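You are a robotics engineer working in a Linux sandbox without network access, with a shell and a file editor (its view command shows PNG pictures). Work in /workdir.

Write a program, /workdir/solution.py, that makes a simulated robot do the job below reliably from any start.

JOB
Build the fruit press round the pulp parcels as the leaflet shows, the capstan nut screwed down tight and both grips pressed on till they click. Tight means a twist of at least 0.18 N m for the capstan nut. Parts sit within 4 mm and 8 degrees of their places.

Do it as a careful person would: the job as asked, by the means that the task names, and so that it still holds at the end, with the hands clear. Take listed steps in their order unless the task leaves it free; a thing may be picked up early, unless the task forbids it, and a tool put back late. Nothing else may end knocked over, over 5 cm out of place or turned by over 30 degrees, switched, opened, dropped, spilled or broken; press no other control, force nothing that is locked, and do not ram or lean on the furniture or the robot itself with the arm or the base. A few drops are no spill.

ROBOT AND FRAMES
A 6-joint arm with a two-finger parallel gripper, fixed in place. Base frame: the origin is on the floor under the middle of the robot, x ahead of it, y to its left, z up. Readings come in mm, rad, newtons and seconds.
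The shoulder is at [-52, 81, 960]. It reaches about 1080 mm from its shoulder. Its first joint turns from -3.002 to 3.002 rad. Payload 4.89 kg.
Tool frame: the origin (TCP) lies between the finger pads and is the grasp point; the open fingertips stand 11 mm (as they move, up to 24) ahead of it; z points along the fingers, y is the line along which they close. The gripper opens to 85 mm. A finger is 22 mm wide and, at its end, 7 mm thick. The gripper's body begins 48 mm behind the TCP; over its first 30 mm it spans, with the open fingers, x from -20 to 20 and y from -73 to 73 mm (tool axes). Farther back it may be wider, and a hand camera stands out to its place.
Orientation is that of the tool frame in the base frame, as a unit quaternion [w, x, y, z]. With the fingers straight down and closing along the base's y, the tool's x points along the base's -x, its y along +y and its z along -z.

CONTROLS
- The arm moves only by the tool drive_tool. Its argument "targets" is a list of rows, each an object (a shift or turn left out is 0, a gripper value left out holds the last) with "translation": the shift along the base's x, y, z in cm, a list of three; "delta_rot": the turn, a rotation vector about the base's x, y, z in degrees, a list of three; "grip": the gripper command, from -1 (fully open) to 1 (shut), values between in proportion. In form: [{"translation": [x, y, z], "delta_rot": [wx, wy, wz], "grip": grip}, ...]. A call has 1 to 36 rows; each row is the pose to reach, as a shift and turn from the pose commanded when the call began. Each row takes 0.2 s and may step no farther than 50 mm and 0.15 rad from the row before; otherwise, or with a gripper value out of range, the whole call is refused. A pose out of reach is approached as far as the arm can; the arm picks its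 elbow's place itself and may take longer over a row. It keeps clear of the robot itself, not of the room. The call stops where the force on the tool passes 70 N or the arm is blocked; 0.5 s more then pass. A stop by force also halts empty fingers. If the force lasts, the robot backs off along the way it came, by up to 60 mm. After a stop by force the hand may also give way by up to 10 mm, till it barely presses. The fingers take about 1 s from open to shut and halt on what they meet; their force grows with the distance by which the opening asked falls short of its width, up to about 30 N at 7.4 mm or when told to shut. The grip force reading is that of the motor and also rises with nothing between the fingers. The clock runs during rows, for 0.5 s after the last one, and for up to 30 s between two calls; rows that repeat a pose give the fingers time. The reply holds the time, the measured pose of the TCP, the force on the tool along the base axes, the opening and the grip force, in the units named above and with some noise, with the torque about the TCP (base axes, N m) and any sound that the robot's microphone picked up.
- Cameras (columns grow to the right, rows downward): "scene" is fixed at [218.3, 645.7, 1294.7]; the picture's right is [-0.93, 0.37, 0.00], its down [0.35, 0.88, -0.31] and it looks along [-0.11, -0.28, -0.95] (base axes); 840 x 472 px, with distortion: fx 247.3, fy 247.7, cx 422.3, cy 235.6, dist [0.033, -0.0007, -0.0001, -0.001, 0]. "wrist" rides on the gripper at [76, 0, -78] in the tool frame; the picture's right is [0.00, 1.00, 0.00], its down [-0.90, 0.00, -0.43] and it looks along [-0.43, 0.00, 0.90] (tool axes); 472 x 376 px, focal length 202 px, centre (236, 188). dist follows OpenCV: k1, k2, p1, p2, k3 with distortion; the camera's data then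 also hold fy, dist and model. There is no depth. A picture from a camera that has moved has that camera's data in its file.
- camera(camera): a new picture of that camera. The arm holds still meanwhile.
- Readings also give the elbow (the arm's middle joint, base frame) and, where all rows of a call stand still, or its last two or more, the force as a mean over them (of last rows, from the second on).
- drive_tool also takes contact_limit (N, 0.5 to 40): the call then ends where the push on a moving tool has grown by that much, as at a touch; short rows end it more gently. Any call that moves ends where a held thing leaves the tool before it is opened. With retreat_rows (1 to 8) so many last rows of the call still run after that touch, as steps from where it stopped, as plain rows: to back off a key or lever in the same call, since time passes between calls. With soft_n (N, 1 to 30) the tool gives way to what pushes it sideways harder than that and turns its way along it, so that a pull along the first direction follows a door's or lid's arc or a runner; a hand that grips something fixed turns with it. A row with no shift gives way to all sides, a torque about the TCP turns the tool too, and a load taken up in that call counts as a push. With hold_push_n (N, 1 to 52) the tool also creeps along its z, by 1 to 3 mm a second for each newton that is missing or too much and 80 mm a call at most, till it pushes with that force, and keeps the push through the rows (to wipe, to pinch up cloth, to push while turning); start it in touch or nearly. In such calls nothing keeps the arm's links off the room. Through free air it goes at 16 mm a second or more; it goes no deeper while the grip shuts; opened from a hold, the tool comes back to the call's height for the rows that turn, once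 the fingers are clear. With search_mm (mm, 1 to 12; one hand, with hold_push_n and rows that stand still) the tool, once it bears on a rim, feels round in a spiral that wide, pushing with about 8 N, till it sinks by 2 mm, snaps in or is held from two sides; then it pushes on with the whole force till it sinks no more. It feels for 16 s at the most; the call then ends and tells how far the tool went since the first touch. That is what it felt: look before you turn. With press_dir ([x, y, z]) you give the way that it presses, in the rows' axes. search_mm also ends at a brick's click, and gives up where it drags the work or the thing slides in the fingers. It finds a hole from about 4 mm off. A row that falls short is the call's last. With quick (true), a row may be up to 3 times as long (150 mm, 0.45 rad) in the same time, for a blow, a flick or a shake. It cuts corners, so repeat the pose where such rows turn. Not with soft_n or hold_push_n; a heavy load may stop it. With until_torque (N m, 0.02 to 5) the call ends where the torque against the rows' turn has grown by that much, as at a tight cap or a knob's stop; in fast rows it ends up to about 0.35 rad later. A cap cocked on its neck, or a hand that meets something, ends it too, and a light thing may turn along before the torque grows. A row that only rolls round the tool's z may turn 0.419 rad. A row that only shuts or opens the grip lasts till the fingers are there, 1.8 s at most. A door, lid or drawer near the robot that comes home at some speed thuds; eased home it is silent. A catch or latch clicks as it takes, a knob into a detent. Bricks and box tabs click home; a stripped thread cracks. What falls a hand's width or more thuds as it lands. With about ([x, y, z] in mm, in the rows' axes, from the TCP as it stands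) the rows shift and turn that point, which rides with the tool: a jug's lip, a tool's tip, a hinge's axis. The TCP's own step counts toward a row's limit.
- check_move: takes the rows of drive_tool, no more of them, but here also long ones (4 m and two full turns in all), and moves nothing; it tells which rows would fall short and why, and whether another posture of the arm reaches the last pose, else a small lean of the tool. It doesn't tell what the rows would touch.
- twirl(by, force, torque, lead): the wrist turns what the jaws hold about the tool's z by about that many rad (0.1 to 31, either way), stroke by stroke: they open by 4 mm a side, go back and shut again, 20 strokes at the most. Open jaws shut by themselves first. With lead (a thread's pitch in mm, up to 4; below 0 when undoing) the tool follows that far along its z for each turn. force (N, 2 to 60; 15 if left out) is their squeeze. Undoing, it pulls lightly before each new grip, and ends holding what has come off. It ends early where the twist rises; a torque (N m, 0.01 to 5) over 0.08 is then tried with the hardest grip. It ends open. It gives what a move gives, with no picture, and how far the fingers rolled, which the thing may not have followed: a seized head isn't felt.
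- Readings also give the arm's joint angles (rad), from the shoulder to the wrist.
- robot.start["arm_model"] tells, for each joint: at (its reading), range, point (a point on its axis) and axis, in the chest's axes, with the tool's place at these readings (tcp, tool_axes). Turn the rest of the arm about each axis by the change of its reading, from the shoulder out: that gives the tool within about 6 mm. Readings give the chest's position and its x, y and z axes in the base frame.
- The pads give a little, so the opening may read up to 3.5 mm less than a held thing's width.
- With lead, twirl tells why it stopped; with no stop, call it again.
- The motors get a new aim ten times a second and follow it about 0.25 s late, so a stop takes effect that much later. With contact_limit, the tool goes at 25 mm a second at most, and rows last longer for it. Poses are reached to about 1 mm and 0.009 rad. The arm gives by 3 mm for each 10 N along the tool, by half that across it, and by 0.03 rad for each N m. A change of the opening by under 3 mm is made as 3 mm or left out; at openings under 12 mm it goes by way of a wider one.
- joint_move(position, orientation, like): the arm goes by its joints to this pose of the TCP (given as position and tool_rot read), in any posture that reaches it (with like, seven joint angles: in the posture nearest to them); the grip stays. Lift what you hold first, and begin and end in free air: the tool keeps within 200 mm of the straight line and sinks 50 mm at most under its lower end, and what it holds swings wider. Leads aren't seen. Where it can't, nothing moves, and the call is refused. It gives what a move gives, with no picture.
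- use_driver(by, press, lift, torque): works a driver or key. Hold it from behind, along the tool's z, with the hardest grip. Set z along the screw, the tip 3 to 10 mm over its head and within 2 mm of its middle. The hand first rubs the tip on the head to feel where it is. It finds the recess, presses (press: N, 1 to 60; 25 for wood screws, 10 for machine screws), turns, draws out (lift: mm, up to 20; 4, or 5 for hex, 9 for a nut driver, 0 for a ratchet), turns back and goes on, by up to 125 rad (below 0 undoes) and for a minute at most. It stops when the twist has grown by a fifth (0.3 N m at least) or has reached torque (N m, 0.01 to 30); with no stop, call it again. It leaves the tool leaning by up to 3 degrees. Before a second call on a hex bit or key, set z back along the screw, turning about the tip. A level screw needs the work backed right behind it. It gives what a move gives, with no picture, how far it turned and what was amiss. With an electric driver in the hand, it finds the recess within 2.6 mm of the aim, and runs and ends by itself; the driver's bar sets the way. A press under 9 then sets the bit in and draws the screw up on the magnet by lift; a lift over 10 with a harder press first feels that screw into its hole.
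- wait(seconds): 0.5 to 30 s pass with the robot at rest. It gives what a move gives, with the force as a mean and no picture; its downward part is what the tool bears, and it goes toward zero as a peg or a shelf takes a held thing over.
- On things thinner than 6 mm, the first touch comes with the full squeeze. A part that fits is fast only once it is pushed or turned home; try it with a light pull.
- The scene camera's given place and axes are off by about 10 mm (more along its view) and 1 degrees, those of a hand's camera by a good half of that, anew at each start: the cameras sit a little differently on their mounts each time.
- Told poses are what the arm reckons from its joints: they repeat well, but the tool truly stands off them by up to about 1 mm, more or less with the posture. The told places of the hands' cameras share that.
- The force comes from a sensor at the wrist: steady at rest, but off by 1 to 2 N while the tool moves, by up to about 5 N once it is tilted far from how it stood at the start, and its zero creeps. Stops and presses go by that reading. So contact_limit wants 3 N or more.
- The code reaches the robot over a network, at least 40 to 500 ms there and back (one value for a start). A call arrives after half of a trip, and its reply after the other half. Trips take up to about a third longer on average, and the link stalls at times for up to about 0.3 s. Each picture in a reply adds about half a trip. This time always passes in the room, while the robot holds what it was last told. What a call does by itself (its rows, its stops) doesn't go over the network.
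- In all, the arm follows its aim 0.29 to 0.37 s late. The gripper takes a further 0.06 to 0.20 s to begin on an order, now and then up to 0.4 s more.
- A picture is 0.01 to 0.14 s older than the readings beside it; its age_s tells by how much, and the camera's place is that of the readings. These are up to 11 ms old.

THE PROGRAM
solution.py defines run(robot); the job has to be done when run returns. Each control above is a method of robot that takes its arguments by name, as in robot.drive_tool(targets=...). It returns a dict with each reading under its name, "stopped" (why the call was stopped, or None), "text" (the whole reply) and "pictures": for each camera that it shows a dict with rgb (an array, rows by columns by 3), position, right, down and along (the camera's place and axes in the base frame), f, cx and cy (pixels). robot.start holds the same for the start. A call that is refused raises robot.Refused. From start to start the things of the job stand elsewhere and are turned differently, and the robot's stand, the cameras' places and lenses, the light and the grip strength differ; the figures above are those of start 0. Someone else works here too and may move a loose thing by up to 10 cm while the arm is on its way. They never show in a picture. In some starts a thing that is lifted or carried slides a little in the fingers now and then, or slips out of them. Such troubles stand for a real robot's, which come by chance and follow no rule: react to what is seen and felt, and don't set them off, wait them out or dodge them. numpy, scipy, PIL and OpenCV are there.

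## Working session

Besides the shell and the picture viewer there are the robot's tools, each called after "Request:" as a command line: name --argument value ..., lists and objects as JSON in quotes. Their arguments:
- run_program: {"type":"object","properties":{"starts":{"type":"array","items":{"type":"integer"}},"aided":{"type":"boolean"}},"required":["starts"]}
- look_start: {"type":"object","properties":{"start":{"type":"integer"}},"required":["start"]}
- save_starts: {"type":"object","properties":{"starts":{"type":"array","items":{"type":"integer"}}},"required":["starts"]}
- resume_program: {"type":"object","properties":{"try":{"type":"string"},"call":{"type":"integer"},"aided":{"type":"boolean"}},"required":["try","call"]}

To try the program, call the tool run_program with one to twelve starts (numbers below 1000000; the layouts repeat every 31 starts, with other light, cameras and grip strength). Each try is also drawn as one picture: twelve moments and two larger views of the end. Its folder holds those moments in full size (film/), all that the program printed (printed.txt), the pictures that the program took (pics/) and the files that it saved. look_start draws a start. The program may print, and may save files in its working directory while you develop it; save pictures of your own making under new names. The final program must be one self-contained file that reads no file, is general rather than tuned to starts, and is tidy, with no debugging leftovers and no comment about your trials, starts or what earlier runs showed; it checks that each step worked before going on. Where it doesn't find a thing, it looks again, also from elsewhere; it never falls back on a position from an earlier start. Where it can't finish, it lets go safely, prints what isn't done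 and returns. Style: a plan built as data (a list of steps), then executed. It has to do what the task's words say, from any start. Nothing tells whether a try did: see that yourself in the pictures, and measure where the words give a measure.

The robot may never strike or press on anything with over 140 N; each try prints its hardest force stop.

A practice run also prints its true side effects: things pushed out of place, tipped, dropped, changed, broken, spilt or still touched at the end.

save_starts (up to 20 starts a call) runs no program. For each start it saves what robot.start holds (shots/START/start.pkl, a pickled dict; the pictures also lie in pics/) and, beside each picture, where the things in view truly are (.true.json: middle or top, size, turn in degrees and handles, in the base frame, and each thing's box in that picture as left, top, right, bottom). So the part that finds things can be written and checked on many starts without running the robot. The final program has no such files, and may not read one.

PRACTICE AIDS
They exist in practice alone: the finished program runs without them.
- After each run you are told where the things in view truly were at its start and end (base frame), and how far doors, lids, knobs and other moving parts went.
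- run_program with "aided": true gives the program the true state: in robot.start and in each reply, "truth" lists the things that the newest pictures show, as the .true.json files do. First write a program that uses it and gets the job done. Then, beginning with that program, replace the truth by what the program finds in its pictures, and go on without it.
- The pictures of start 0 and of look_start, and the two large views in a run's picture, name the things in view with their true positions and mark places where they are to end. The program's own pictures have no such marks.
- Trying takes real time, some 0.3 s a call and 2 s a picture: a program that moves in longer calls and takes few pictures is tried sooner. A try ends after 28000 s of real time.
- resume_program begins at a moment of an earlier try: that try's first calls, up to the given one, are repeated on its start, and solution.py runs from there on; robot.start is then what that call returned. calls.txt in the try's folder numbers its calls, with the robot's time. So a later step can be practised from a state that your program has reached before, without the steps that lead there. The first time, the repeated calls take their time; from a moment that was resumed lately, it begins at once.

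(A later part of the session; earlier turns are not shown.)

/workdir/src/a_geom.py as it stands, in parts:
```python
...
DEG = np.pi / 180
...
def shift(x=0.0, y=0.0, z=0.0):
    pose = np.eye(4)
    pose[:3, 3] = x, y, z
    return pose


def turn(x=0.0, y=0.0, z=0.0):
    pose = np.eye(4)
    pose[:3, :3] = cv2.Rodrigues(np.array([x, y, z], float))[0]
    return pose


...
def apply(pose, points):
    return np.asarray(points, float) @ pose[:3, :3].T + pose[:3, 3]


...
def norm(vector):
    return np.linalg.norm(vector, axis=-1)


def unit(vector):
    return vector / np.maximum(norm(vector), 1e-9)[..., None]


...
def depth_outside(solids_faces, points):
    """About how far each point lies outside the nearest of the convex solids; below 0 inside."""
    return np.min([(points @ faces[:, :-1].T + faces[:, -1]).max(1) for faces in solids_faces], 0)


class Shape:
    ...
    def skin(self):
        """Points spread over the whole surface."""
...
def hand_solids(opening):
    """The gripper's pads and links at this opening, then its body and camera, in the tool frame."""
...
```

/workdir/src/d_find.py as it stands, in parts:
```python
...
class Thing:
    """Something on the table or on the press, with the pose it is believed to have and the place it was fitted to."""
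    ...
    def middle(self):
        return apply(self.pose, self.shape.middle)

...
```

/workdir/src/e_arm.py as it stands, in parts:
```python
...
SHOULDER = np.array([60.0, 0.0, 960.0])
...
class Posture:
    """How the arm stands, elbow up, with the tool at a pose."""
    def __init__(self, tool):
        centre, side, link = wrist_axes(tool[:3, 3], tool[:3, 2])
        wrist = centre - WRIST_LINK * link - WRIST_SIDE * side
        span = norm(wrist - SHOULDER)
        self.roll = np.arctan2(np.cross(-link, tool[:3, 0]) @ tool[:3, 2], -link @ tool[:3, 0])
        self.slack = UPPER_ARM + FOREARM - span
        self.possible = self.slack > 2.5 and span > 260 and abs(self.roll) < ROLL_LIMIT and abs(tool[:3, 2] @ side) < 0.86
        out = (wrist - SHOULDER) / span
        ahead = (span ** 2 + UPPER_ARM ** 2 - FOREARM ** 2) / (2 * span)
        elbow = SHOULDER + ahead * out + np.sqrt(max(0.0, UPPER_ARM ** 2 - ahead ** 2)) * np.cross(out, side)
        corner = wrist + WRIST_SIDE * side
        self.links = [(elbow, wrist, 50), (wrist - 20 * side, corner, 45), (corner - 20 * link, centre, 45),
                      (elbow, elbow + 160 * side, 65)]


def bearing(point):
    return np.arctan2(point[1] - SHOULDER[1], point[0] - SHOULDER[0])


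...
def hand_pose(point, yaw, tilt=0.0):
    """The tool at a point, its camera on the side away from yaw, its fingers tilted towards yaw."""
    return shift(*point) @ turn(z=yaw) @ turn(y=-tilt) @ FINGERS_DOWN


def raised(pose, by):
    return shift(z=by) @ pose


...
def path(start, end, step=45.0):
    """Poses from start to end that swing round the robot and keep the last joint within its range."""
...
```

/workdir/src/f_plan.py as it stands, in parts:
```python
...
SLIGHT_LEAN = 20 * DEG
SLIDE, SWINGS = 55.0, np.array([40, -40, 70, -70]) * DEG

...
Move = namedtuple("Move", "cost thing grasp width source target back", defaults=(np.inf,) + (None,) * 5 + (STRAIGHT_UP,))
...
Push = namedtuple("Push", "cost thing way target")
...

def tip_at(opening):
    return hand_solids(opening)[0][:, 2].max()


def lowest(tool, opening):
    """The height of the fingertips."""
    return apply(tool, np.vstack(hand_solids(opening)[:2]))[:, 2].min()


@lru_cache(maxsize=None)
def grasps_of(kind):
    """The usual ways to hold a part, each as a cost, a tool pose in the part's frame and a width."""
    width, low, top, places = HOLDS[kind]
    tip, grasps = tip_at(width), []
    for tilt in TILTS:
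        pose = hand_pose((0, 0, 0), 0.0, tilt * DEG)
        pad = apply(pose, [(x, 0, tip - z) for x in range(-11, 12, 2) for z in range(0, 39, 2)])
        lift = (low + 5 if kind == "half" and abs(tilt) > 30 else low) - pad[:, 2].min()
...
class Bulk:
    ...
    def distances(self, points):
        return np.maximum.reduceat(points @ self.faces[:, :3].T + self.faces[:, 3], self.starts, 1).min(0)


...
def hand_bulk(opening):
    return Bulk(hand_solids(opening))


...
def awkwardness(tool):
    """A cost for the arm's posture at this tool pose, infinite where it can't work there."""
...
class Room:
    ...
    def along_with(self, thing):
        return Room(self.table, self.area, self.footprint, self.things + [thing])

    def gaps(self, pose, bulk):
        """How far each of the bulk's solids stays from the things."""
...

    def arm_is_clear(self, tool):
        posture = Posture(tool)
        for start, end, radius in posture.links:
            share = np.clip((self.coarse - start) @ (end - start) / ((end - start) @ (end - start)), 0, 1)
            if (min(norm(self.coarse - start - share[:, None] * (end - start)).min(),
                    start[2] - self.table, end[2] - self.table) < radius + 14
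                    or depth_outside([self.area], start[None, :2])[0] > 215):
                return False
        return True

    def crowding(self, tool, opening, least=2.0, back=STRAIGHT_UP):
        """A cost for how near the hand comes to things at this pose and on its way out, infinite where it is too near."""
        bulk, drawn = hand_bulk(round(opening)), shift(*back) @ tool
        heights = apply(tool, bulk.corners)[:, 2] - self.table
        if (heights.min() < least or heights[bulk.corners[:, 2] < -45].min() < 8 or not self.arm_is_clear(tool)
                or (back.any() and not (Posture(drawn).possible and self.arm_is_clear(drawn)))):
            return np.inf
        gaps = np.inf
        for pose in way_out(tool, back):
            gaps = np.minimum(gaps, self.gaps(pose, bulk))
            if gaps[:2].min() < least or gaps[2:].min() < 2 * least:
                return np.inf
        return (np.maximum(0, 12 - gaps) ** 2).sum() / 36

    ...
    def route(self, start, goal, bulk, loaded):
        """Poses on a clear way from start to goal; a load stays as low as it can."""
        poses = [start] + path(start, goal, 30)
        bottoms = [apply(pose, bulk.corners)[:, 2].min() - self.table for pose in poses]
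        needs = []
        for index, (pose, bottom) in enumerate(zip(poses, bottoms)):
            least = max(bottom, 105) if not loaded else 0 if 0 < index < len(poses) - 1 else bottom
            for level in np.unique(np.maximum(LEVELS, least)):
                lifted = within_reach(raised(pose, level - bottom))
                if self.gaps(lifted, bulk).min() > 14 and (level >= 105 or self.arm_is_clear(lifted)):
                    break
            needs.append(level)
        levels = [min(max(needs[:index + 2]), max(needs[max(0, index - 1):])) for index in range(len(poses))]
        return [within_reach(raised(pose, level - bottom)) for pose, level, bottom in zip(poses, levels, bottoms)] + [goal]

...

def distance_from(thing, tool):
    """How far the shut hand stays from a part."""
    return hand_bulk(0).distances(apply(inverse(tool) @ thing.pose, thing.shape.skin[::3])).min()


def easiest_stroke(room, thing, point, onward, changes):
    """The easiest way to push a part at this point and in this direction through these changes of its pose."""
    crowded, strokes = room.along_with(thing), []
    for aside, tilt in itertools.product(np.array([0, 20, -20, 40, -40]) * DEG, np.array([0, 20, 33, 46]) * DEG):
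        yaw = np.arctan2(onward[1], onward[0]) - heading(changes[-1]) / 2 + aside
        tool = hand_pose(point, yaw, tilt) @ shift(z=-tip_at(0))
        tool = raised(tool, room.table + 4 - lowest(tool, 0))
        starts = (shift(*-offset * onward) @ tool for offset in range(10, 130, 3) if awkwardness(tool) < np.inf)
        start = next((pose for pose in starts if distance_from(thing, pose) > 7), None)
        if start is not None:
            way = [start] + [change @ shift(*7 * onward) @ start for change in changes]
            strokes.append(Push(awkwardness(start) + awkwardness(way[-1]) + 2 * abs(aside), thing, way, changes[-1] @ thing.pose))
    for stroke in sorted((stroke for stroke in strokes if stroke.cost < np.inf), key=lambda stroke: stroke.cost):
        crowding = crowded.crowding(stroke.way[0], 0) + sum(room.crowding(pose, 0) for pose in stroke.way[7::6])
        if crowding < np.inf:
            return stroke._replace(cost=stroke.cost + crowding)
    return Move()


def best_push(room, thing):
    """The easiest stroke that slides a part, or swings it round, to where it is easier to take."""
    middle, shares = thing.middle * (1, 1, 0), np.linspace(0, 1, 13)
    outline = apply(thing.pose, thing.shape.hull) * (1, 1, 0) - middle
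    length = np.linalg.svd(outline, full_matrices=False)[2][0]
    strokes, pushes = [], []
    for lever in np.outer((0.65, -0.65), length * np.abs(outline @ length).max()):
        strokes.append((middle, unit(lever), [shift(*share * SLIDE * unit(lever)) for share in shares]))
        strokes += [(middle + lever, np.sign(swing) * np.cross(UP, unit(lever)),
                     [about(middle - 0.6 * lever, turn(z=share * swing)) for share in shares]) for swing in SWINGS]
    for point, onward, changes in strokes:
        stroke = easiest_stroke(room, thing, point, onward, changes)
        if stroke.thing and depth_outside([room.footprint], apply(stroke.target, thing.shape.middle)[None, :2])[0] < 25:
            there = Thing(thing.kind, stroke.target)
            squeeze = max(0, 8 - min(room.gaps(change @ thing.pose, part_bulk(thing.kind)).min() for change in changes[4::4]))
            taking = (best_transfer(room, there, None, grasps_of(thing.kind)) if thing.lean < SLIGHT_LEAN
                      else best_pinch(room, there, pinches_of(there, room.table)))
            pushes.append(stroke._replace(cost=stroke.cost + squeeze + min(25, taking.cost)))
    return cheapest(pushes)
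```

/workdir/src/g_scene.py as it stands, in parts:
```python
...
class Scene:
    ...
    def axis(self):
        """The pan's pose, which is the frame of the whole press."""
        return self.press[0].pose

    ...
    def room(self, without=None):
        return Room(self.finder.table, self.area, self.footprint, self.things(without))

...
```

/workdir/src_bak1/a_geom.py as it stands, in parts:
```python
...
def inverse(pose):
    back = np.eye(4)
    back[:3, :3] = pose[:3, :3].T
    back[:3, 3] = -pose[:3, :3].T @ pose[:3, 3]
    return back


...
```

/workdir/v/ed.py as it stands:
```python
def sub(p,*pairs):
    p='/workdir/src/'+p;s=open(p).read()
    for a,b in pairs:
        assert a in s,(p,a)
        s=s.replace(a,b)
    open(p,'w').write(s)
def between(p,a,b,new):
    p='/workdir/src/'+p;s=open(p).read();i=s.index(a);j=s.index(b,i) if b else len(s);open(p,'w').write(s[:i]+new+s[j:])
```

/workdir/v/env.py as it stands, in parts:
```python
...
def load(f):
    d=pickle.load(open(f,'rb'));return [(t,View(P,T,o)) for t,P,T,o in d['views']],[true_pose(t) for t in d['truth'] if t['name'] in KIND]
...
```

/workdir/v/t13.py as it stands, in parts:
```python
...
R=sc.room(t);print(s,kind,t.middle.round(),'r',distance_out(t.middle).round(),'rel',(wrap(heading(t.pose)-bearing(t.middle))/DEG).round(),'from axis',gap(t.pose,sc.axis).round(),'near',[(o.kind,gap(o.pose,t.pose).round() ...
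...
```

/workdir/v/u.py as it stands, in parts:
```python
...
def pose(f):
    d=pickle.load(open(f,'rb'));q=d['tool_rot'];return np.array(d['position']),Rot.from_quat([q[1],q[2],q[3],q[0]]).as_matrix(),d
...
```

```bash
cd /workdir/v; cat >> t13.py <<'E'
        if on@unit(middle-SHOULDER*(1,1,0))>0 and abs(swing)<.8:
          C=R.along_with(t)
          for aside,tilt in itertools.product(np.array([0,20,-20])*DEG,np.array([20,33,46])*DEG):
            yaw=np.arctan2(on[1],on[0])-swing/2+aside;tool=hand_pose(middle+lever,yaw,tilt)@shift(z=-tip_at(0));tool=raised(tool,744-lowest(tool,0))
            st=next(P for P in (shift(*-o*on)@tool for o in range(10,130,3)) if distance_from(t,P)>7);E=ch[-1]@shift(*7*on)@st
            print('   ',round(aside/DEG),round(tilt/DEG),[(round(Posture(P).slack),round(awkwardness(P),1),R.arm_is_clear(P),round(min(99,R.gaps(P,hand_bulk(0)).min())),round(X.crowding(P,0),1)) for P,X in((st,C),(E,R))])
E
export OMP_NUM_THREADS=1; (python3 t13.py 21 parcel;python3 t13.py 3 block) | sed 's/np.float64//g' & (python3 t13.py 5 parcel) | sed 's/np.float64//g' > o2; wait; cat o2
```

```text
21 parcel [323. 934. 769.] r 970.0 rel 104.0 from axis 300.0 near []
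-80 2.2; -60 4.8; -40 inf; -20 inf; 0 inf; 20 3.5; 40 1.8; 60 1.4; 80 1.6; 
end r 979 swing 40 outward 1.0 cost inf foot -7 then r 982 take 2.3
    0 20 [(69, (0.0), False, 99, inf), (4, inf, False, 99, inf)]
    0 33 [(112, (0.0), False, 56, inf), (41, (0.4), False, 99, inf)]
    0 46 [(137, (0.1), False, 54, inf), (63, (0.5), False, 44, inf)]
    20 20 [(63, (0.2), False, 33, inf), (-20, inf, False, 99, inf)]
    20 33 [(109, (0.2), False, 9, inf), (6, inf, False, 99, inf)]
    20 46 [(133, (0.3), True, 13, (1.4)), (22, (1.3), False, 42, inf)]
    -20 20 [(70, (0.2), False, 99, inf), (22, (0.8), False, 99, inf)]
    -20 33 [(99, (0.3), True, 99, (1.6)), (60, (0.2), False, 99, inf)]
    -20 46 [(116, (0.3), False, 52, inf), (84, (0.2), False, 41, inf)]
end r 979 swing -40 outward -1.0 cost inf foot -34 then r 957 take inf
end r 979 swing 70 outward 1.0 cost inf foot -1 then r 986 take 1.2
end r 979 swing -70 outward -1.0 cost inf foot -40 then r 949 take 1.5
end r 963 swing 40 outward -1.0 cost inf foot -34 then r 959 take 1.8
end r 963 swing -40 outward 1.0 cost inf foot -7 then r 984 take inf
    0 20 [(73, (0.3), False, 99, inf), (38, (0.1), True, 99, (0.0))]
    0 33 [(108, (0.4), False, 99, inf), (78, (0.1), True, 36, (0.0))]
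    0 46 [(133, (0.5), True, 29, (0.7)), (105, (0.1), True, 31, (0.0))]
    20 20 [(61, (0.4), False, 99, inf), (46, (0.1), True, 99, (0.0))]
    20 33 [(79, (0.6), False, 99, inf), (81, (0.1), False, 99, inf)]
    20 46 [(92, (0.7), False, 34, inf), (103, (0.2), False, 99, inf)]
    -20 20 [(85, (0.1), False, 99, inf), (28, (0.5), True, 9, (0.2))]
    -20 33 [(125, (0.2), True, 99, (1.1)), (61, (0.3), True, -2, inf)]
    -20 46 [(152, (0.2), False, 53, inf), (83, (0.4), False, -6, inf)]
end r 963 swing 70 outward -1.0 cost inf foot -40 then r 955 take 1.1
end r 963 swing -70 outward 1.0 cost inf foot -1 then r 992 take inf
3 block [ 756. -622.  752.] r 933.0 rel -78.0 from axis 168.0 near [('plate', (189.0))]
-80 0.9; -60 2.2; -40 2.3; -20 inf; 0 inf; 20 inf; 40 4.8; 60 inf; 80 inf; 
end r 940 swing 40 outward 1.0 cost inf foot -19 then r 944 take inf
    0 20 [(106, (0.0), True, -4, inf), (47, (0.3), True, 52, (0.0))]
    0 33 [(148, (0.1), False, -20, inf), (85, (0.4), True, 45, (0.0))]
    0 46 [(175, (0.1), False, -38, inf), (109, (0.5), True, 9, (0.2))]
    20 20 [(104, (0.1), True, 3, inf), (25, (0.9), True, 54, (0.0))]
    20 33 [(144, (0.2), True, -3, inf), (50, (0.6), True, 38, (0.0))]
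    20 46 [(171, (0.2), True, -7, inf), (68, (0.7), True, 26, (0.0))]
    -20 20 [(96, (0.2), False, -10, inf), (59, (0.1), True, 18, (0.0))]
    -20 33 [(134, (0.3), False, -28, inf), (102, (0.2), False, 13, inf)]
    -20 46 [(152, (0.4), False, -37, inf), (128, (0.2), False, 2, inf)]
end r 940 swing -40 outward -1.0 cost inf foot -40 then r 921 take 4.2
end r 940 swing 70 outward 1.0 cost inf foot -17 then r 948 take inf
end r 940 swing -70 outward -1.0 cost inf foot -48 then r 915 take 2.3
end r 928 swing 40 outward -1.0 cost inf foot -37 then r 923 take 4.2
end r 928 swing -40 outward 1.0 cost inf foot -16 then r 946 take 2.4
    0 20 [(107, (0.3), True, -7, inf), (74, (0.1), False, -6, inf)]
    0 33 [(146, (0.4), True, -16, inf), (117, (0.1), False, -33, inf)]
    0 46 [(168, (0.5), True, -24, inf), (140, (0.1), False, -37, inf)]
    20 20 [(87, (0.4), True, -6, inf), (75, (0.1), False, -11, inf)]
    20 33 [(113, (0.6), True, -6, inf), (116, (0.1), False, -20, inf)]
    20 46 [(135, (0.7), True, -7, inf), (146, (0.2), False, -36, inf)]
    -20 20 [(118, (0.1), True, -21, inf), (63, (0.2), False, -12, inf)]
    -20 33 [(158, (0.1), False, -37, inf), (96, (0.3), False, -22, inf)]
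    -20 46 [(186, (0.2), True, -37, inf), (116, (0.4), False, -37, inf)]
end r 928 swing 70 outward -1.0 cost inf foot -39 then r 920 take inf
end r 928 swing -70 outward 1.0 cost inf foot -8 then r 952 take 1.5
5 parcel [1045. -265.  769.] r 1020.0 rel 106.0 from axis 419.0 near [('half', (132.0))]
-80 inf; -60 inf; -40 inf; -20 inf; 0 inf; 20 inf; 40 3.6; 60 inf; 80 2.2; 
end r 1030 swing 40 outward 1.0 cost inf foot -7 then r 1031 take 4.6
    0 20 [(17, (1.0), False, 99, inf), (-50, inf, False, 99, inf)]
    0 33 [(61, (0.0), False, 36, inf), (-14, inf, False, 99, inf)]
    0 46 [(86, (0.0), False, 22, inf), (8, (2.0), False, 99, inf)]
    20 20 [(10, (1.6), False, 99, inf), (-74, inf, False, 99, inf)]
    20 33 [(55, (0.2), False, 99, inf), (-50, inf, False, 99, inf)]
    20 46 [(80, (0.3), False, 99, inf), (-35, inf, False, 99, inf)]
    -20 20 [(19, (1.0), True, 15, (1.2)), (-31, inf, False, 99, inf)]
    -20 33 [(50, (0.2), True, 0, inf), (7, (1.8), False, 99, inf)]
    -20 46 [(68, (0.3), True, 5, inf), (31, (0.3), False, 99, inf)]
end r 1030 swing -40 outward -1.0 cost inf foot -34 then r 1006 take inf
end r 1030 swing 70 outward 1.0 cost inf foot -1 then r 1035 take inf
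end r 1030 swing -70 outward -1.0 cost inf foot -40 then r 998 take inf
end r 1011 swing 40 outward -1.0 cost inf foot -34 then r 1009 take 4.5
end r 1011 swing -40 outward 1.0 cost inf foot -7 then r 1034 take inf
    0 20 [(22, (1.0), True, -3, inf), (-10, inf, True, -7, inf)]
    0 33 [(56, (0.4), False, -2, inf), (30, (0.1), True, -12, inf)]
    0 46 [(80, (0.5), False, 2, inf), (58, (0.1), True, -16, inf)]
    20 20 [(8, inf, False, 6, inf), (-3, inf, True, -1, inf)]
    20 33 [(25, (1.0), False, 16, inf), (32, (0.2), True, -4, inf)]
    20 46 [(37, (0.7), False, 99, inf), (54, (0.2), False, -5, inf)]
    -20 20 [(34, (0.1), True, -6, inf), (-19, inf, True, 10, (0.2))]
    -20 33 [(74, (0.2), False, -6, inf), (16, (1.2), True, 3, inf)]
    -20 46 [(102, (0.2), False, -6, inf), (38, (0.4), True, -9, inf)]
end r 1011 swing 70 outward -1.0 cost inf foot -40 then r 1006 take 1.6
end r 1011 swing -70 outward 1.0 cost inf foot -1 then r 1042 take inf
```

```bash
cd /workdir/v; cat >> t13.py <<'E'
            if aside==0:
              for a,b,r in Posture(st).links:
                sh=np.clip((R.coarse-a)@(b-a)/((b-a)@(b-a)),0,1);d=norm(R.coarse-a-sh[:,None]*(b-a))
                if d.min()<r+14 or depth_outside([R.area],a[None,:2])[0]>215: print('        link',a.round(),b.round(),'gap',round(d.min()-r),'at',R.coarse[d.argmin()].round(),'out',depth_outside([R.area],a[None,:2]).round(),'axis',sc.axis[:2,3].round())
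E
export OMP_NUM_THREADS=1; (python3 t13.py 21 parcel) | sed 's/np.float64//g' | grep link & (python3 t13.py 5 parcel) | sed 's/np.float64//g' | grep link > o2; wait; cat o2
```

```text
        link [ 237.  349. 1126.] [398. 667. 964.] gap -9 at [437. 662. 949.] out [-185.] axis [442. 659.]
        link [416. 658. 964.] [279. 728. 964.] gap -19 at [439. 656. 952.] out [-138.] axis [442. 659.]
        link [ 235.  340. 1144.] [382. 626. 919.] gap 12 at [435. 658. 917.] out [-183.] axis [442. 659.]
        link [400. 616. 919.] [263. 687. 919.] gap 9 at [437. 654. 925.] out [-180.] axis [442. 659.]
        link [ 239.  344. 1133.] [371. 598. 865.] gap 8 at [366. 603. 807.] out [-187.] axis [442. 659.]
        link [388. 589. 865.] [252. 660. 865.] gap 13 at [363. 601. 807.] out [-208.] axis [442. 659.]
        link [ 233.  346. 1135.] [393. 665. 973.] gap 0 at [437. 662. 949.] out [-181.] axis [442. 659.]
        link [411. 656. 973.] [273. 725. 973.] gap -10 at [439. 656. 952.] out [-143.] axis [442. 659.]
        link [ 246.  333. 1149.] [405. 618. 933.] gap -1 at [437. 654. 925.] out [-193.] axis [442. 659.]
        link [423. 608. 933.] [288. 684. 933.] gap 2 at [438. 653. 925.] out [-170.] axis [442. 659.]
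        link [ 435. -182. 1045.] [ 779. -349.  964.] gap 13 at [ 635. -333.  952.] out [-186.] axis [ 632. -337.]
        link [ 422. -179. 1093.] [ 737. -335.  919.] gap -5 at [ 637. -333.  949.] out [-183.] axis [ 632. -337.]
        link [ 421. -182. 1090.] [ 708. -325.  865.] gap -26 at [ 682. -315.  855.] out [-185.] axis [ 632. -337.]
        link [ 699. -343.  865.] [ 768. -206.  865.] gap -28 at [ 686. -340.  855.] out [-201.] axis [ 632. -337.]
        link [ 415. -190. 1095.] [ 731. -359.  934.] gap -17 at [ 635. -333.  952.] out [-194.] axis [ 632. -337.]
        link [ 407. -205. 1094.] [ 691. -373.  883.] gap -45 at [ 637. -341.  917.] out [-209.] axis [ 632. -337.]
        link [ 681. -390.  883.] [ 759. -258.  883.] gap -13 at [ 682. -350.  857.] out [-182.] axis [ 632. -337.]
```

Request:
look_start --start 21

```text
clock: 0.0
position: [70.4, 446.6, 1126.8]
tool_rot: [0.001, 0.0, 1.0, 0.0]
wrist_force: [0.0, 0.0, 0.0]
ft_torque: [0.0, 0.0, 0.0]
opening: 85.3
grasp_force: 0.1
joint angles: [1.243, -0.155, 0.0, 1.754, 1.599, 1.573, 1.243]
elbow: [32.0, -60.1, 1380.0]
chest position: [-0.1, -0.0, 960.0]
chest axes: [[1.0, 0.0, 0.0], [0.0, 1.0, 0.0], [0.0, 0.0, 1.0]]
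pictures: runs/026_start21/pics/000_scene.png, runs/026_start21/pics/000_wrist.png
```

View /workdir/runs/026_start21/pics/000_scene.png

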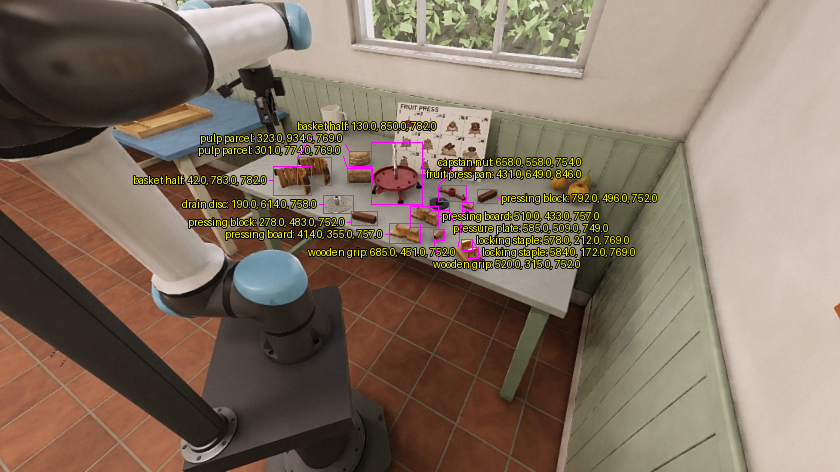

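```bash
cd /workdir && python3 - <<'E'
import sys; sys.path.insert(0,'v')
from ed import *
between('f_plan.py','def distance_from(','def best_push(','''def pad_gaps(thing, pose, tool):
    """How far the shut pads, and the rest of the hand, stay from a part at this pose."""
    gaps = hand_bulk(0).distances(apply(inverse(tool) @ pose, thing.shape.skin[::3]))
    return gaps[:2].min(), gaps[2:].min()


def easiest_stroke(room, thing, point, onward, changes):
    """The easiest way to push a part at this point and in this direction through these changes of its pose."""
    crowded, target, tools = room.along_with(thing), changes[-1] @ thing.pose, []
    for yaw, tilt, roll in itertools.product(range(-75, 76, 15), (0, 14, 24, 33, 41, 48, 55), (0, 90, -90)):
        tool = hand_pose(point, bearing(point) + yaw * DEG, tilt * DEG) @ turn(z=roll * DEG) @ shift(z=-tip_at(0))
        tools.append((awkwardness(tool) + abs(roll) / 90, raised(tool, room.table + 4 - lowest(tool, 0))))
    for cost, tool in sorted((entry for entry in tools if entry[0] < np.inf), key=lambda entry: entry[0]):
        if tool[:3, 2] @ onward < -0.1 or not room.arm_is_clear(shift(*-25 * onward) @ tool):
            continue
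        starts = (shift(*-offset * onward) @ tool for offset in range(10, 130, 3))
        start = next((pose for pose in starts if min(pad_gaps(thing, thing.pose, pose)) > 6), None)
        if start is None:
            continue
        touch = apply(start, (0, 0, tip_at(0))) + 7 * onward
        way = [start] + [shift(*apply(change, touch) - touch + 7 * onward) @ start for change in changes]
        pads_first = all(np.diff(pad_gaps(thing, *pair))[0] > 1 for pair in ((thing.pose, start), (target, way[-1])))
        if pads_first and awkwardness(way[-1]) < np.inf:
            cost += sum(room.crowding(pose, 0) for pose in way[7::6])
            cost += crowded.crowding(start, 0) if cost < np.inf else 0
            if cost < np.inf:
                return Push(cost, thing, way, target)
    return Move()


''')
sub('f_plan.py',('np.array([40, -40, 70, -70]) * DEG','np.array([25, -25, 45, -45, 70, -70]) * DEG'),
('''        stroke = easiest_stroke(room, thing, point, onward, changes)
        if stroke.thing and depth_outside([room.footprint], apply(stroke.target, thing.shape.middle)[None, :2])[0] < 25:
            there = Thing(thing.kind, stroke.target)
''','''        there = Thing(thing.kind, changes[-1] @ thing.pose)
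        stroke = easiest_stroke(room, thing, point, onward, changes)
        if stroke.thing and depth_outside([room.footprint], there.middle[None, :2])[0] < 25:
'''))
E
cd v; export OMP_NUM_THREADS=1; timeout 450 python3 t11.py 0 3 20 & timeout 450 python3 t11.py 21 5 > o2; wait; cat o2
```

```text
0 di+46 c4 lo20%|pa+14 c5 lo29%|pa+14 c6 lo0%|ha+38 c4 lo57%|ha+38 c4 lo58%|st+14 c2 lo45%|st+14 c2 lo62%|bo+38 c9 lo12%|bo+38 c10 lo28%|bl+14 c5 lo50%|(via gr+46 w23 c24)(via gr+0 w23 c17)(via gr+0 w23 c16)(via gr+0 w23 c16)(via gr+0 w23 c16)(via gr+0 w23 c16)pl+0 c0 lo38%|nu+0 c0 lo58%|gr+0 c2 lo45%|gr+0 c2 lo28%| 48
3 di+46 c4 lo29%|pa+14 c5 lo18%|(via ha+28 w10 c20)(via ha+0 w10 c16)(via ha+0 w10 c16)(via ha+0 w10 c16)(via ha+0 w10 c16)(via ha+0 w10 c16)ha+28 c2 lo33%|ha+38 c4 lo47%|st+14 c2 lo3%|st+0 c3 lo30%|bo+38 c9 lo7%|bo+38 c10 lo23%|bl+14 c5 lo9%|(via pl+0 w32 c19)(via nu+0 w29 c17)(via nu+0 w29 c16)(via nu+0 w29 c16)(via nu+0 w29 c16)(via nu+0 w29 c16)pl+0 c0 lo40%|nu+0 c0 lo33%|gr+0 c2 lo55%|gr+0 c2 lo68%| 76
20 di+46 c4 lo23%|pa+28 c5 lo9%|(via ha+0 w10 c18)(via ha+0 w10 c16)(via ha+0 w10 c16)(via ha+0 w10 c16)(via ha+0 w10 c16)(via ha+0 w10 c16)ha+28 c2 lo25%|ha+38 c3 lo47%|st+14 c2 lo0%|st+14 c2 lo16%|bo+38 c8 lo44%|bo+38 c9 lo31%|bl+14 c6 lo9%|bl+14 c6 lo43%|pl+14 c1 lo44%|nu+0 c0 lo61%|gr-28 c2 lo59%|gr+28 c2 lo32%| 40
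21 di+46 c4 lo29%|pa+14 c5 lo0%|(via ha+0 w10 c18)(via ha+0 w10 c16)(via ha+0 w10 c16)(via ha+0 w10 c16)(via ha+0 w10 c16)(via ha+0 w10 c16)ha+28 c3 lo22%|ha+38 c4 lo43%|st+14 c3 lo78%|st+0 c3 lo58%|bo+38 c9 lo25%|bo+38 c10 lo52%|bl+14 c5 lo44%|bl+14 c5 lo24%|pl+0 c0 lo8%|nu+0 c0 lo18%|gr+0 c2 lo47%|gr+0 c2 lo60%| 45
5 di+46 c4 lo23%|pa+28 c5 lo23%|(via ha+28 w10 c19)(via ha+0 w10 c16)(via ha+0 w10 c16)(via ha+0 w10 c16)(via ha+0 w10 c16)(via ha+0 w10 c16)ha+28 c2 lo20%|ha+28 c4 lo21%|st+14 c2 lo0%|st+14 c2 lo65%|bo+38 c9 lo47%|bo-38 c11 lo7%|bl+14 c6 lo65%|bl+14 c6 lo19%|pl+14 c1 lo50%|nu+0 c0 lo60%|gr+28 c2 lo45%|gr+0 c2 lo38%| 46
```

```bash
cd /workdir && python3 - <<'E'
import sys; sys.path.insert(0,'v')
from ed import *
sub('f_plan.py',('''        tools.append((awkwardness(tool) + abs(roll) / 90, raised(tool, room.table + 4 - lowest(tool, 0))))
''','''        tool = raised(tool, room.table + 4 - lowest(tool, 0))
        tools.append((awkwardness(tool) + abs(roll) / 90, tool))
'''),
('''def tip_at(opening):
    return hand_solids(opening)[0][:, 2].max()
''','''@lru_cache(maxsize=None)
def pad_corners(opening):
    return np.vstack(hand_solids(opening)[:2])


def tip_at(opening):
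    return pad_corners(opening)[:, 2].max()
'''),('apply(tool, np.vstack(hand_solids(opening)[:2]))','apply(tool, pad_corners(opening))'))
E
cd v; export OMP_NUM_THREADS=1; timeout 450 python3 t11.py 0 3 20 & timeout 450 python3 t11.py 21 5 > o2; wait; cat o2
```

```text
0 di+46 c4 lo20%|pa+14 c5 lo29%|pa+14 c6 lo0%|ha+38 c4 lo57%|ha+38 c4 lo58%|st+14 c2 lo45%|st+14 c2 lo62%|bo+38 c9 lo12%|bo+38 c10 lo28%|bl+14 c5 lo50%|(PUSH r861 c16)bl+14 c7 lo6%|pl+0 c0 lo38%|nu+0 c0 lo58%|gr+0 c2 lo52%|(via gr+46 w23 c13)gr+0 c2 lo61%| 24
3 di+46 c4 lo29%|pa+14 c5 lo18%|(PUSH r1073 c41)(PUSH r1079 c39)(via ha+28 w10 c20)(via ha+0 w10 c16)(via ha+0 w10 c16)(via ha+0 w10 c16)ha+28 c2 lo6%|ha+38 c4 lo10%|st+14 c2 lo3%|st+0 c3 lo30%|bo+38 c9 lo7%|bo+38 c10 lo23%|bl+14 c5 lo9%|(PUSH r933 c39)(PUSH r924 c41)(PUSH r936 c40)(PUSH r939 c39)(via pl+0 w32 c20)(via pl+0 w32 c16)pl+0 c0 lo41%|nu+0 c0 lo38%|gr+0 c2 lo55%|gr+0 c2 lo68%| 48
20 di+46 c4 lo23%|pa+28 c5 lo9%|(PUSH r949 c16)pa-14 c6 lo56%|ha+38 c3 lo47%|ha+38 c4 lo50%|st+14 c2 lo0%|st+14 c2 lo16%|bo+38 c8 lo44%|bo+38 c9 lo31%|bl+14 c6 lo9%|bl+14 c6 lo43%|pl+14 c1 lo44%|nu+0 c0 lo61%|gr-28 c2 lo59%|gr+28 c2 lo32%| 12
21 di+46 c4 lo29%|pa+14 c5 lo0%|(PUSH r970 c38)(PUSH r985 c39)(PUSH r1007 c20)pa+14 c6 lo25%|ha+38 c4 lo38%|ha+38 c4 lo62%|st+14 c3 lo78%|st+0 c3 lo58%|bo+38 c9 lo25%|bo+38 c10 lo52%|bl+14 c5 lo44%|bl+14 c5 lo24%|pl+0 c0 lo8%|nu+0 c0 lo18%|gr+0 c2 lo47%|gr+0 c2 lo60%| 17
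5 di+46 c4 lo23%|pa+28 c5 lo23%|(via ha+28 w10 c19)(PUSH r1020 c38)(PUSH r1037 c40)(PUSH r1045 c38)(PUSH r1041 c41)(via ha+0 w10 c16)ha+28 c2 lo10%|ha+38 c4 lo17%|st+14 c2 lo0%|st+14 c2 lo65%|bo+38 c9 lo47%|bo-38 c11 lo7%|bl+14 c6 lo65%|bl+14 c6 lo19%|pl+14 c1 lo50%|nu+0 c0 lo60%|gr+28 c2 lo45%|gr+0 c2 lo38%| 19
```

```bash
cd /workdir; grep -n -i -B1 -A6 'skew' src_bak3/f_plan.py | head -90; for t in 024_start3 024_start21 023_start5 024_start14 024_start20; do echo $t; ./lg $t | awk '/===== 2/,/===== 4/' | grep 'move\|held\|!!!' | cut -c1-170 | head -24; done
```

```text
162-
163:def sources_for(thing, grasp, skew):
164:    """The part's poses to grasp it by; with a skew, the closing fingers first turn it by that much."""
165-    pivots = [(shift(*apply(pose @ grasp, (0, 0, 14))), pose) for pose in alike(thing.kind, thing.pose)]
166:    return [pivot @ turn(z=angle) @ inverse(pivot) @ pose for pivot, pose in pivots for angle in {skew, -skew}]
167-
168-
169:def best_transfer(room, thing, targets, grasps, skew=0.0):
170-    """The easiest way to move a part to one of the target poses with a single grasp."""
171-    width, best = HOLDS[thing.kind][0], Transfer()
172:    opening = min(85.0, width + PICK_PLAY + 75 * np.tan(skew))
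173-    for grasp, cost in sorted(grasps, key=lambda entry: entry[1]):
174:        taking, source = room.easiest(sources_for(thing, grasp, skew), grasp, opening, best.cost - cost)
175-        if source is not None:
176-            leaving, target = room.easiest(targets or [source], grasp, width + RELEASE_PLAY, best.cost - cost - taking)
177-            if target is not None:
178-                best = Transfer(cost + taking + leaving, thing, grasp, source, target, opening)
179-    return best
180-
--
185-    onward = [entry for entry in grasps if room.easiest(targets, entry[0], width + RELEASE_PLAY)[1] is not None]
186:    for skew in np.array([0, 12, 24, 34, 42] if onward or not targets else []) * DEG:
187:        first = [entry for entry in grasps_of(kind) if best_transfer(room, thing, None, [entry], skew).thing]
188-        for spot in spots if first else ():
189:            there = best_transfer(room, thing, alike(kind, spot), first, skew)
190-            rest = best_transfer(room, Thing(kind, spot), targets, onward).cost if there.thing and targets else 0
191-            if there.cost + rest < np.inf:
192:                ways.append(there._replace(cost=there.cost + rest + 20 * skew))
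193-            if len(ways) == 6:
194-                break
195-        if ways:
196-            break
197-    return cheapest(ways)
198-
024_start3
[68 124s] move parcel True cost 5.0 tilt 28 cam low op 56 at [867. -347. 768.] r 879 cpu 0.6
[75 136s] held parcel True [-0.2 0.4 -0.2] [-0.4 -0. -0.5] ag 0.61 n 142 fits 2 op 39.2 Fz -2.7
[77 141s] held parcel True [-0. -0. -0.1] [-0.8 -0. 0.2] ag 0.81 n 139 fits 2 op 39.2 Fz -1.4
[85 156s] onpress parcel ag 0.74 n 156 [1.6 -34.3 58.7] [0. 0. 179.2] moved [-0.4 -1.9 -0.8]
[86 157s] move parcel False cost 17.9 tilt 46 cam low op 85 at [1079. -340. 769.] r 1074 cpu 1.6
[93 171s] held parcel True [-3.6 0.5 4.] [6.4 -1.8 7.3] ag 0.67 n 131 fits 23 op 37.2 Fz -3.2
[95 176s] held parcel True [-0. 0.2 0.1] [0.1 -0. -0.3] ag 0.69 n 134 fits 2 op 37.2 Fz -2.6
[99 182s] move parcel True cost 5.3 tilt 28 cam low op 56 at [716. -229. 768.] r 695 cpu 0.6
[107 193s] held parcel True [-4.7 -1.1 -1.5] [-3. 2.6 -8.8] ag 0.58 n 136 fits 23 op 37.2 Fz -2.6
[109 199s] held parcel True [0.1 -0.2 0.1] [0.2 -0.1 0.5] ag 0.72 n 120 fits 2 op 37.2 Fz -2.8
[118 215s] onpress parcel ag 0.69 n 145 [-1.4 37.7 60.5] [0. 0. -0.6] moved [2.7 -0.7 1.]
024_start21
[55 111s] move parcel True cost 5.8 tilt 28 cam high op 56 at [303. 775. 767.] r 812 cpu 1.0
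[62 126s] held parcel True [-1.4 -0.4 0.2] [0.6 3.9 0.] ag 0.63 n 102 fits 1 op 38.7 Fz -1.8
[65 136s] held parcel True [-0.1 -0.5 1.6] [-0.9 5.9 2.1] ag 0.74 n 102 fits 1 op 38.5 Fz -0.5
[73 153s] onpress parcel ag 0.72 n 158 [-1.2 -34.9 58.6] [0. 0. 177.5] moved [-0.5 1.2 -0.9]
[74 154s] move parcel False cost 12.9 tilt 38 cam low op 72 at [325. 934. 768.] r 971 cpu 1.6
[81 168s] held parcel True [-0.9 -0.9 -0.1] [6. 0.3 7.1] ag 0.58 n 127 fits 23 op 43.9 Fz -1.3
[83 173s] held parcel True [0. -0.4 0.1] [0.1 0. 0.5] ag 0.65 n 167 fits 2 op 43.9 Fz -0.2
[87 180s] move parcel True cost 4.9 tilt 28 cam low op 56 at [289. 813. 768.] r 845 cpu 0.3
[95 191s] held parcel True [-1.3 -0.7 -1.] [0.4 0.6 -0.3] ag 0.69 n 141 fits 1 op 38.7 Fz -1.4
[97 196s] held parcel True [-0.1 -0. -0.1] [0.2 0.1 -0.2] ag 0.81 n 142 fits 2 op 38.7 Fz -1.5
[105 211s] onpress parcel ag 0.73 n 106 [1.8 36.4 58.8] [0. 0. 0.8] moved [2. -0.7 -0.7]
023_start5
[55 108s] move parcel True cost 4.9 tilt 28 cam low op 56 at [852. -283. 768.] r 841 cpu 0.7
[62 121s] held parcel True [-0.7 -1. -0.1] [0.4 0.4 -0.7] ag 0.84 n 138 op 38.6 Fz -2.3
[64 126s] held parcel True [-0. -0.1 0.2] [-0.2 -0.1 0.] ag 0.86 n 138 op 38.6 Fz -0.3
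[72 141s] onpress parcel ag 0.79 n 169 [-0.4 -34.8 58.3] [-0. -0. -179.5] moved [-0.1 0.7 -1.2]
[73 142s] move parcel False cost 22.1 tilt 38 cam low op 85 at [1045. -264. 768.] r 1020 cpu 1.9
[79 156s] !!!!! Setback the fingers missed the parcel
[81 159s] move parcel False cost 22.3 tilt 38 cam low op 85 at [1045. -265. 769.] r 1021 cpu 1.8
[87 170s] !!!!! Setback the fingers missed the parcel
[89 174s] move parcel False cost 22.0 tilt 38 cam low op 85 at [1044. -265. 769.] r 1019 cpu 1.8
[95 184s] !!!!! Setback the fingers missed the parcel
[97 188s] move parcel False cost 21.8 tilt 38 cam low op 85 at [1043. -265. 769.] r 1019 cpu 2.0
[103 199s] !!!!! Setback the fingers missed the parcel
[105 202s] move parcel False cost 21.6 tilt 38 cam low op 85 at [1043. -267. 769.] r 1018 cpu 1.9
[111 213s] !!!!! Setback the fingers missed the parcel
[113 216s] move parcel False cost 21.6 tilt 38 cam low op 85 at [1042. -269. 769.] r 1018 cpu 1.8
[119 227s] !!!!! Setback the fingers missed the parcel
[121 230s] move parcel False cost 20.6 tilt 46 cam low op 85 at [1041. -271. 769.] r 1018 cpu 1.3
[127 242s] !!!!! Setback the fingers missed the parcel
[129 245s] move parcel False cost 20.2 tilt 46 cam low op 85 at [1040. -270. 769.] r 1016 cpu 1.3
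[133 251s] !!!!! Setback the parcel was not where it had been
[134 253s] move parcel False cost 19.8 tilt 46 cam low op 85 at [1053. -284. 768.] r 1033 cpu 1.3
[141 265s] held parcel True [0.9 0.3 2.5] [-0.2 -0.3 1.3] ag 0.21 n 165 op 42.1 Fz -0.8
[143 269s] held parcel True [0. 0. 0.1] [-0.3 0.1 0.1] ag 0.18 n 163 op 42.1 Fz -1.9
[147 277s] move parcel True cost 5.0 tilt 28 cam low op 56 at [785. -149. 768.] r 740 cpu 0.5
024_start14
[55 122s] move parcel True cost 5.2 tilt 14 cam low op 56 at [694. 383. 768.] r 741 cpu 0.8
[62 135s] held parcel True [-0.3 -0.8 -0.1] [0.1 0.2 -0.4] ag 0.78 n 136 fits 2 op 38.1 Fz -3.2
[64 142s] held parcel True [-0.2 -0.1 -0.1] [0.3 0.1 -0.2] ag 0.77 n 134 fits 2 op 38.1 Fz -2.0
[72 159s] onpress parcel ag 0.67 n 141 [-0.1 36.1 59.3] [0. 0. -0.2] moved [0.8 0.2 -0.2]
[73 161s] move half False cost 2.7 tilt 38 cam low op 25 at [837. 580. 783.] r 970 cpu 1.7
[80 175s] held half True [7.1 0.2 9.2] [3.5 0.4 -1.4] ag 0.76 n 925 fits 23 op 9.6 Fz -2.6
[82 181s] held half True [-0.1 0.1 0.] [0. 0.1 -0.1] ag 0.74 n 968 fits 2 op 9.6 Fz -1.3
[86 189s] move parcel False cost 14.9 tilt 38 cam low op 72 at [950. 582. 769.] r 1063 cpu 1.7
[89 195s] !!!!! Setback the parcel needs another grasp
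[91 199s] move parcel False cost 17.2 tilt 38 cam low op 85 at [949. 581. 768.] r 1063 cpu 1.6
[98 211s] held parcel True [-0.2 -0.1 2.7] [-16.6 -1.5 -22.7] ag 0.70 n 122 fits 23 op 56.3 Fz -3.4
[99 215s] {} z [780.1, 432.2, 901.5] F [1.1, 2.0, -1.2] T [-0.18, 0.09, -0.08] op 19.2 0.9 stopped in row 10: the held thing left the tool; the commanded pose is now the 
[99 215s] !!!!! Setback the arm was stopped: stopped in row 10: the held thing left the tool; the commanded pose is now the measured one
[104 222s] move parcel True cost 5.7 tilt 14 cam high op 56 at [700. 501. 768.] r 813 cpu 0.4
[108 230s] !!!!! Setback the parcel was not where it had been
[109 232s] move parcel True cost 6.0 tilt 14 cam high op 56 at [703. 501. 768.] r 815 cpu 0.5
[113 240s] !!!!! Setback the parcel was not where it had been
[114 242s] move parcel True cost 6.0 tilt 14 cam high op 56 at [703. 501. 768.] r 815 cpu 0.4
[118 250s] !!!!! Setback the parcel was not where it had been
[119 251s] move parcel True cost 6.0 tilt 14 cam high op 56 at [703. 501. 768.] r 815 cpu 0.5
[123 260s] !!!!! Setback the parcel was not where it had been
[124 262s] move parcel True cost 6.0 tilt 14 cam high op 56 at [703. 501. 768.] r 815 cpu 0.5
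[128 269s] !!!!! Setback the parcel was not where it had been
[129 272s] move parcel True cost 6.0 tilt 14 cam high op 56 at [703. 501. 768.] r 815 cpu 0.5
024_start20
[55 108s] move parcel True cost 4.6 tilt 28 cam low op 56 at [784. 147. 769.] r 738 cpu 0.6
[62 119s] held parcel True [-0.3 -0.8 -0.1] [-0.3 0.2 -0.5] ag 0.65 n 139 fits 2 op 38.2 Fz -2.1
[64 124s] held parcel True [-0.1 -0. 0.] [0.1 0.2 -0.1] ag 0.70 n 139 fits 2 op 38.2 Fz -2.1
[72 138s] onpress parcel ag 0.55 n 165 [1.1 -36.2 59.7] [-0. -0. -179.6] moved [1.1 -1. 0.2]
[73 139s] move parcel False cost 12.4 tilt 28 cam high op 72 at [952. 326. 768.] r 950 cpu 1.2
[80 154s] held parcel True [0.6 0.8 -1.1] [5.5 2.1 -9.3] ag 0.70 n 79 fits 23 op 44.1 Fz -3.1
[82 160s] held parcel True [0.2 -0.1 -0.1] [0.2 -0. 0.2] ag 0.74 n 104 fits 2 op 44.1 Fz -1.5
[86 166s] move parcel True cost 4.2 tilt 28 cam low op 56 at [758. 195. 769.] r 725 cpu 0.3
[94 178s] held parcel True [-0.3 0.5 -0.1] [0.5 0.2 -0.2] ag 0.62 n 135 fits 2 op 38.6 Fz -3.0
[96 182s] held parcel True [0. -0. 0.] [-0.8 0. 0.1] ag 0.73 n 129 fits 2 op 38.6 Fz -1.9
[104 197s] onpress parcel ag 0.68 n 140 [-0.6 36.3 58.7] [0. 0. -0.8] moved [-0.5 1.1 -0.8]
```

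```bash
cd /workdir && python3 - <<'E'
import sys; sys.path.insert(0,'v')
from ed import *
sub('e_arm.py',('''        self.links = [(elbow, wrist, 50), (wrist - 20 * side, corner, 45), (corner - 20 * link, centre, 45),
                      (elbow, elbow + 160 * side, 65)]''','''        self.links = [(elbow + 7 * side, wrist + 7 * side, 40), (wrist - 13 * side, corner, 42), (corner - 20 * link, centre, 42),
                      (elbow, elbow + 160 * side, 65)]'''))
between('f_plan.py','    def arm_is_clear(','    def crowding(','''    def arm_is_clear(self, tool, overhang=215.0):
        """Whether the arm's links miss the things and the table and stay about over the area."""
        for start, end, radius in Posture(tool).links:
            share = np.clip((self.coarse - start) @ (end - start) / ((end - start) @ (end - start)), 0, 1)
            if (min(norm(self.coarse - start - share[:, None] * (end - start)).min(),
                    start[2] - self.table - 8, end[2] - self.table - 8) < radius + 8
                    or depth_outside([self.area], start[None, :2])[0] > overhang):
                return False
        return True

''')
sub('f_plan.py',('(level >= 105 or self.arm_is_clear(lifted))','self.arm_is_clear(raised(lifted, -6), np.inf)'))
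E
cd v; cat > t14.py <<'E'
from env import *
import re
# check the arm model against told elbows
d=json.load(open('../shots/0/pics/000_wrist.json')) if 0 else None
for s in (0,3,5,21):
    st=pickle.load(open(f'../shots/{s}/start.pkl','rb'));w,x,y,z=st['tool_rot'];T=shift(*st['position']);T[:3,:3]=Rotation.from_quat([x,y,z,w]).as_matrix()
    print(st['elbow'],[(a.round(),b.round()) for a,b,r in Posture(T).links[:3]]);
    if s==0: print([np.round(j['point']) for j in st['arm_model']['joints']] if 'joints' in st['arm_model'] else st['arm_model'])
E
python3 t14.py; export OMP_NUM_THREADS=1; timeout 450 python3 t11.py 3 14 & timeout 450 python3 t11.py 21 5 > o2; wait; cat o2
```

```text
[45.0, -8.0, 1384.9] [(array([  45.,   -8., 1385.]), array([ 264.,  295., 1269.])), (array([ 281.,  284., 1269.]), array([ 161.,  370., 1269.])), (array([ 150.,  353., 1269.]), array([ 220.,  451., 1269.]))]
{'at': [0.94614, -0.03613, 0.0, 1.90607, 1.87152, 1.5708, 0.94579], 'range': [[-2.96706, 2.96706], [-1.65806, 1.95477], [0.0, 0.0], [0.03491, 2.86234], [-1.15192, 4.76475], [-2.96706, 2.96706], [-3.05433, 3.05433]], 'point': [[60.0, 0.0, 0.0], [-51.9, 80.7, 0.0], [-51.9, 80.7, 0.0], [45.4, -8.3, 424.7], [264.4, 295.5, 309.2], [161.4, 369.8, 309.2], [219.9, 451.0, 209.3]], 'axis': [[0.0, 0.0, 1.0], [-0.8112, 0.5847, 0.0], [0.0, 0.0, 0.0], [-0.8112, 0.5847, 0.0], [0.8112, -0.5847, 0.0], [-0.5847, -0.8112, -0.0014], [0.0008, 0.0012, -1.0]], 'slides': [False, False, False, False, False, False, False], 'tcp': [220.0, 451.2, 67.3], 'tool_axes': [[-1.0, -0.0004, -0.0008], [-0.0004, 1.0, 0.0012], [0.0008, 0.0012, -1.0]]}
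[61.0, -45.0, 1383.0] [(array([  61.,  -45., 1383.]), array([  10., -431., 1341.])), (array([ -10., -429., 1341.]), array([ 136., -448., 1341.])), (array([ 138., -428., 1341.]), array([ 122., -547., 1341.]))]
[73.7, -34.1, 1383.0] [(array([  74.,  -34., 1383.]), array([ 148., -418., 1351.])), (array([ 128., -422., 1351.]), array([ 272., -394., 1351.])), (array([ 269., -374., 1351.]), array([ 291., -492., 1351.]))]
[32.0, -60.1, 1380.0] [(array([  32.,  -60., 1380.]), array([ 158.,  311., 1369.])), (array([ 177.,  305., 1369.]), array([  38.,  352., 1369.])), (array([  31.,  333., 1369.]), array([  70.,  447., 1369.]))]
3 di+46 c4 lo29%|pa+14 c5 lo18%|(PUSH r1073 c39)(PUSH r1079 c39)(via ha+28 w10 c20)(via ha+0 w10 c16)(via ha+0 w10 c16)(via ha+0 w10 c16)ha+28 c2 lo6%|ha+38 c4 lo10%|st+14 c2 lo3%|st+0 c3 lo30%|bo+38 c9 lo7%|bo+38 c10 lo23%|bl+14 c5 lo9%|(PUSH r933 c39)(PUSH r924 c41)(PUSH r936 c39)(PUSH r936 c39)(via pl+0 w32 c20)(via nu+0 w29 c21)pl+0 c0 lo50%|nu+0 c0 lo31%|gr+0 c2 lo55%|gr+0 c2 lo68%| 78
14 di+46 c4 lo17%|pa+14 c5 lo29%|(PUSH r1062 c43)(via ha+38 w10 c20)(via ha+0 w10 c17)(via ha+0 w10 c16)(via ha+0 w10 c16)(via ha+0 w10 c16)ha+28 c3 lo36%|ha+38 c4 lo25%|st+14 c3 lo67%|st+0 c3 lo47%|bo+38 c9 lo50%|bo+38 c10 lo17%|bl+14 c5 lo29%|bl+14 c5 lo29%|pl+0 c0 lo62%|nu+0 c0 lo17%|gr+0 c2 lo55%|gr+0 c2 lo65%| 26
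21 di+46 c4 lo29%|pa+14 c5 lo0%|(PUSH r970 c38)(PUSH r985 c39)(PUSH r1000 c39)(PUSH r1009 c39)(PUSH r1017 c39)(via pa+58 w41 c15)ha+28 c3 lo39%|ha+38 c4 lo22%|st+14 c3 lo78%|st+0 c3 lo58%|bo+38 c9 lo25%|bo+38 c10 lo52%|bl+14 c5 lo44%|bl+14 c5 lo24%|pl+0 c0 lo8%|nu+0 c0 lo18%|gr+0 c2 lo47%|gr+0 c2 lo60%| 25
5 di+46 c4 lo23%|pa+28 c5 lo23%|(PUSH r1020 c39)(PUSH r1029 c40)(PUSH r1044 c39)(PUSH r1052 c38)(via ha+28 w10 c19)(via ha+0 w10 c16)ha+28 c2 lo5%|ha+38 c3 lo27%|st+14 c2 lo0%|st+14 c2 lo65%|bo+38 c9 lo47%|bo-38 c11 lo7%|bl+14 c6 lo65%|bl+14 c6 lo19%|pl+14 c1 lo50%|nu+0 c0 lo60%|gr+28 c2 lo45%|gr+0 c2 lo38%| 28
```

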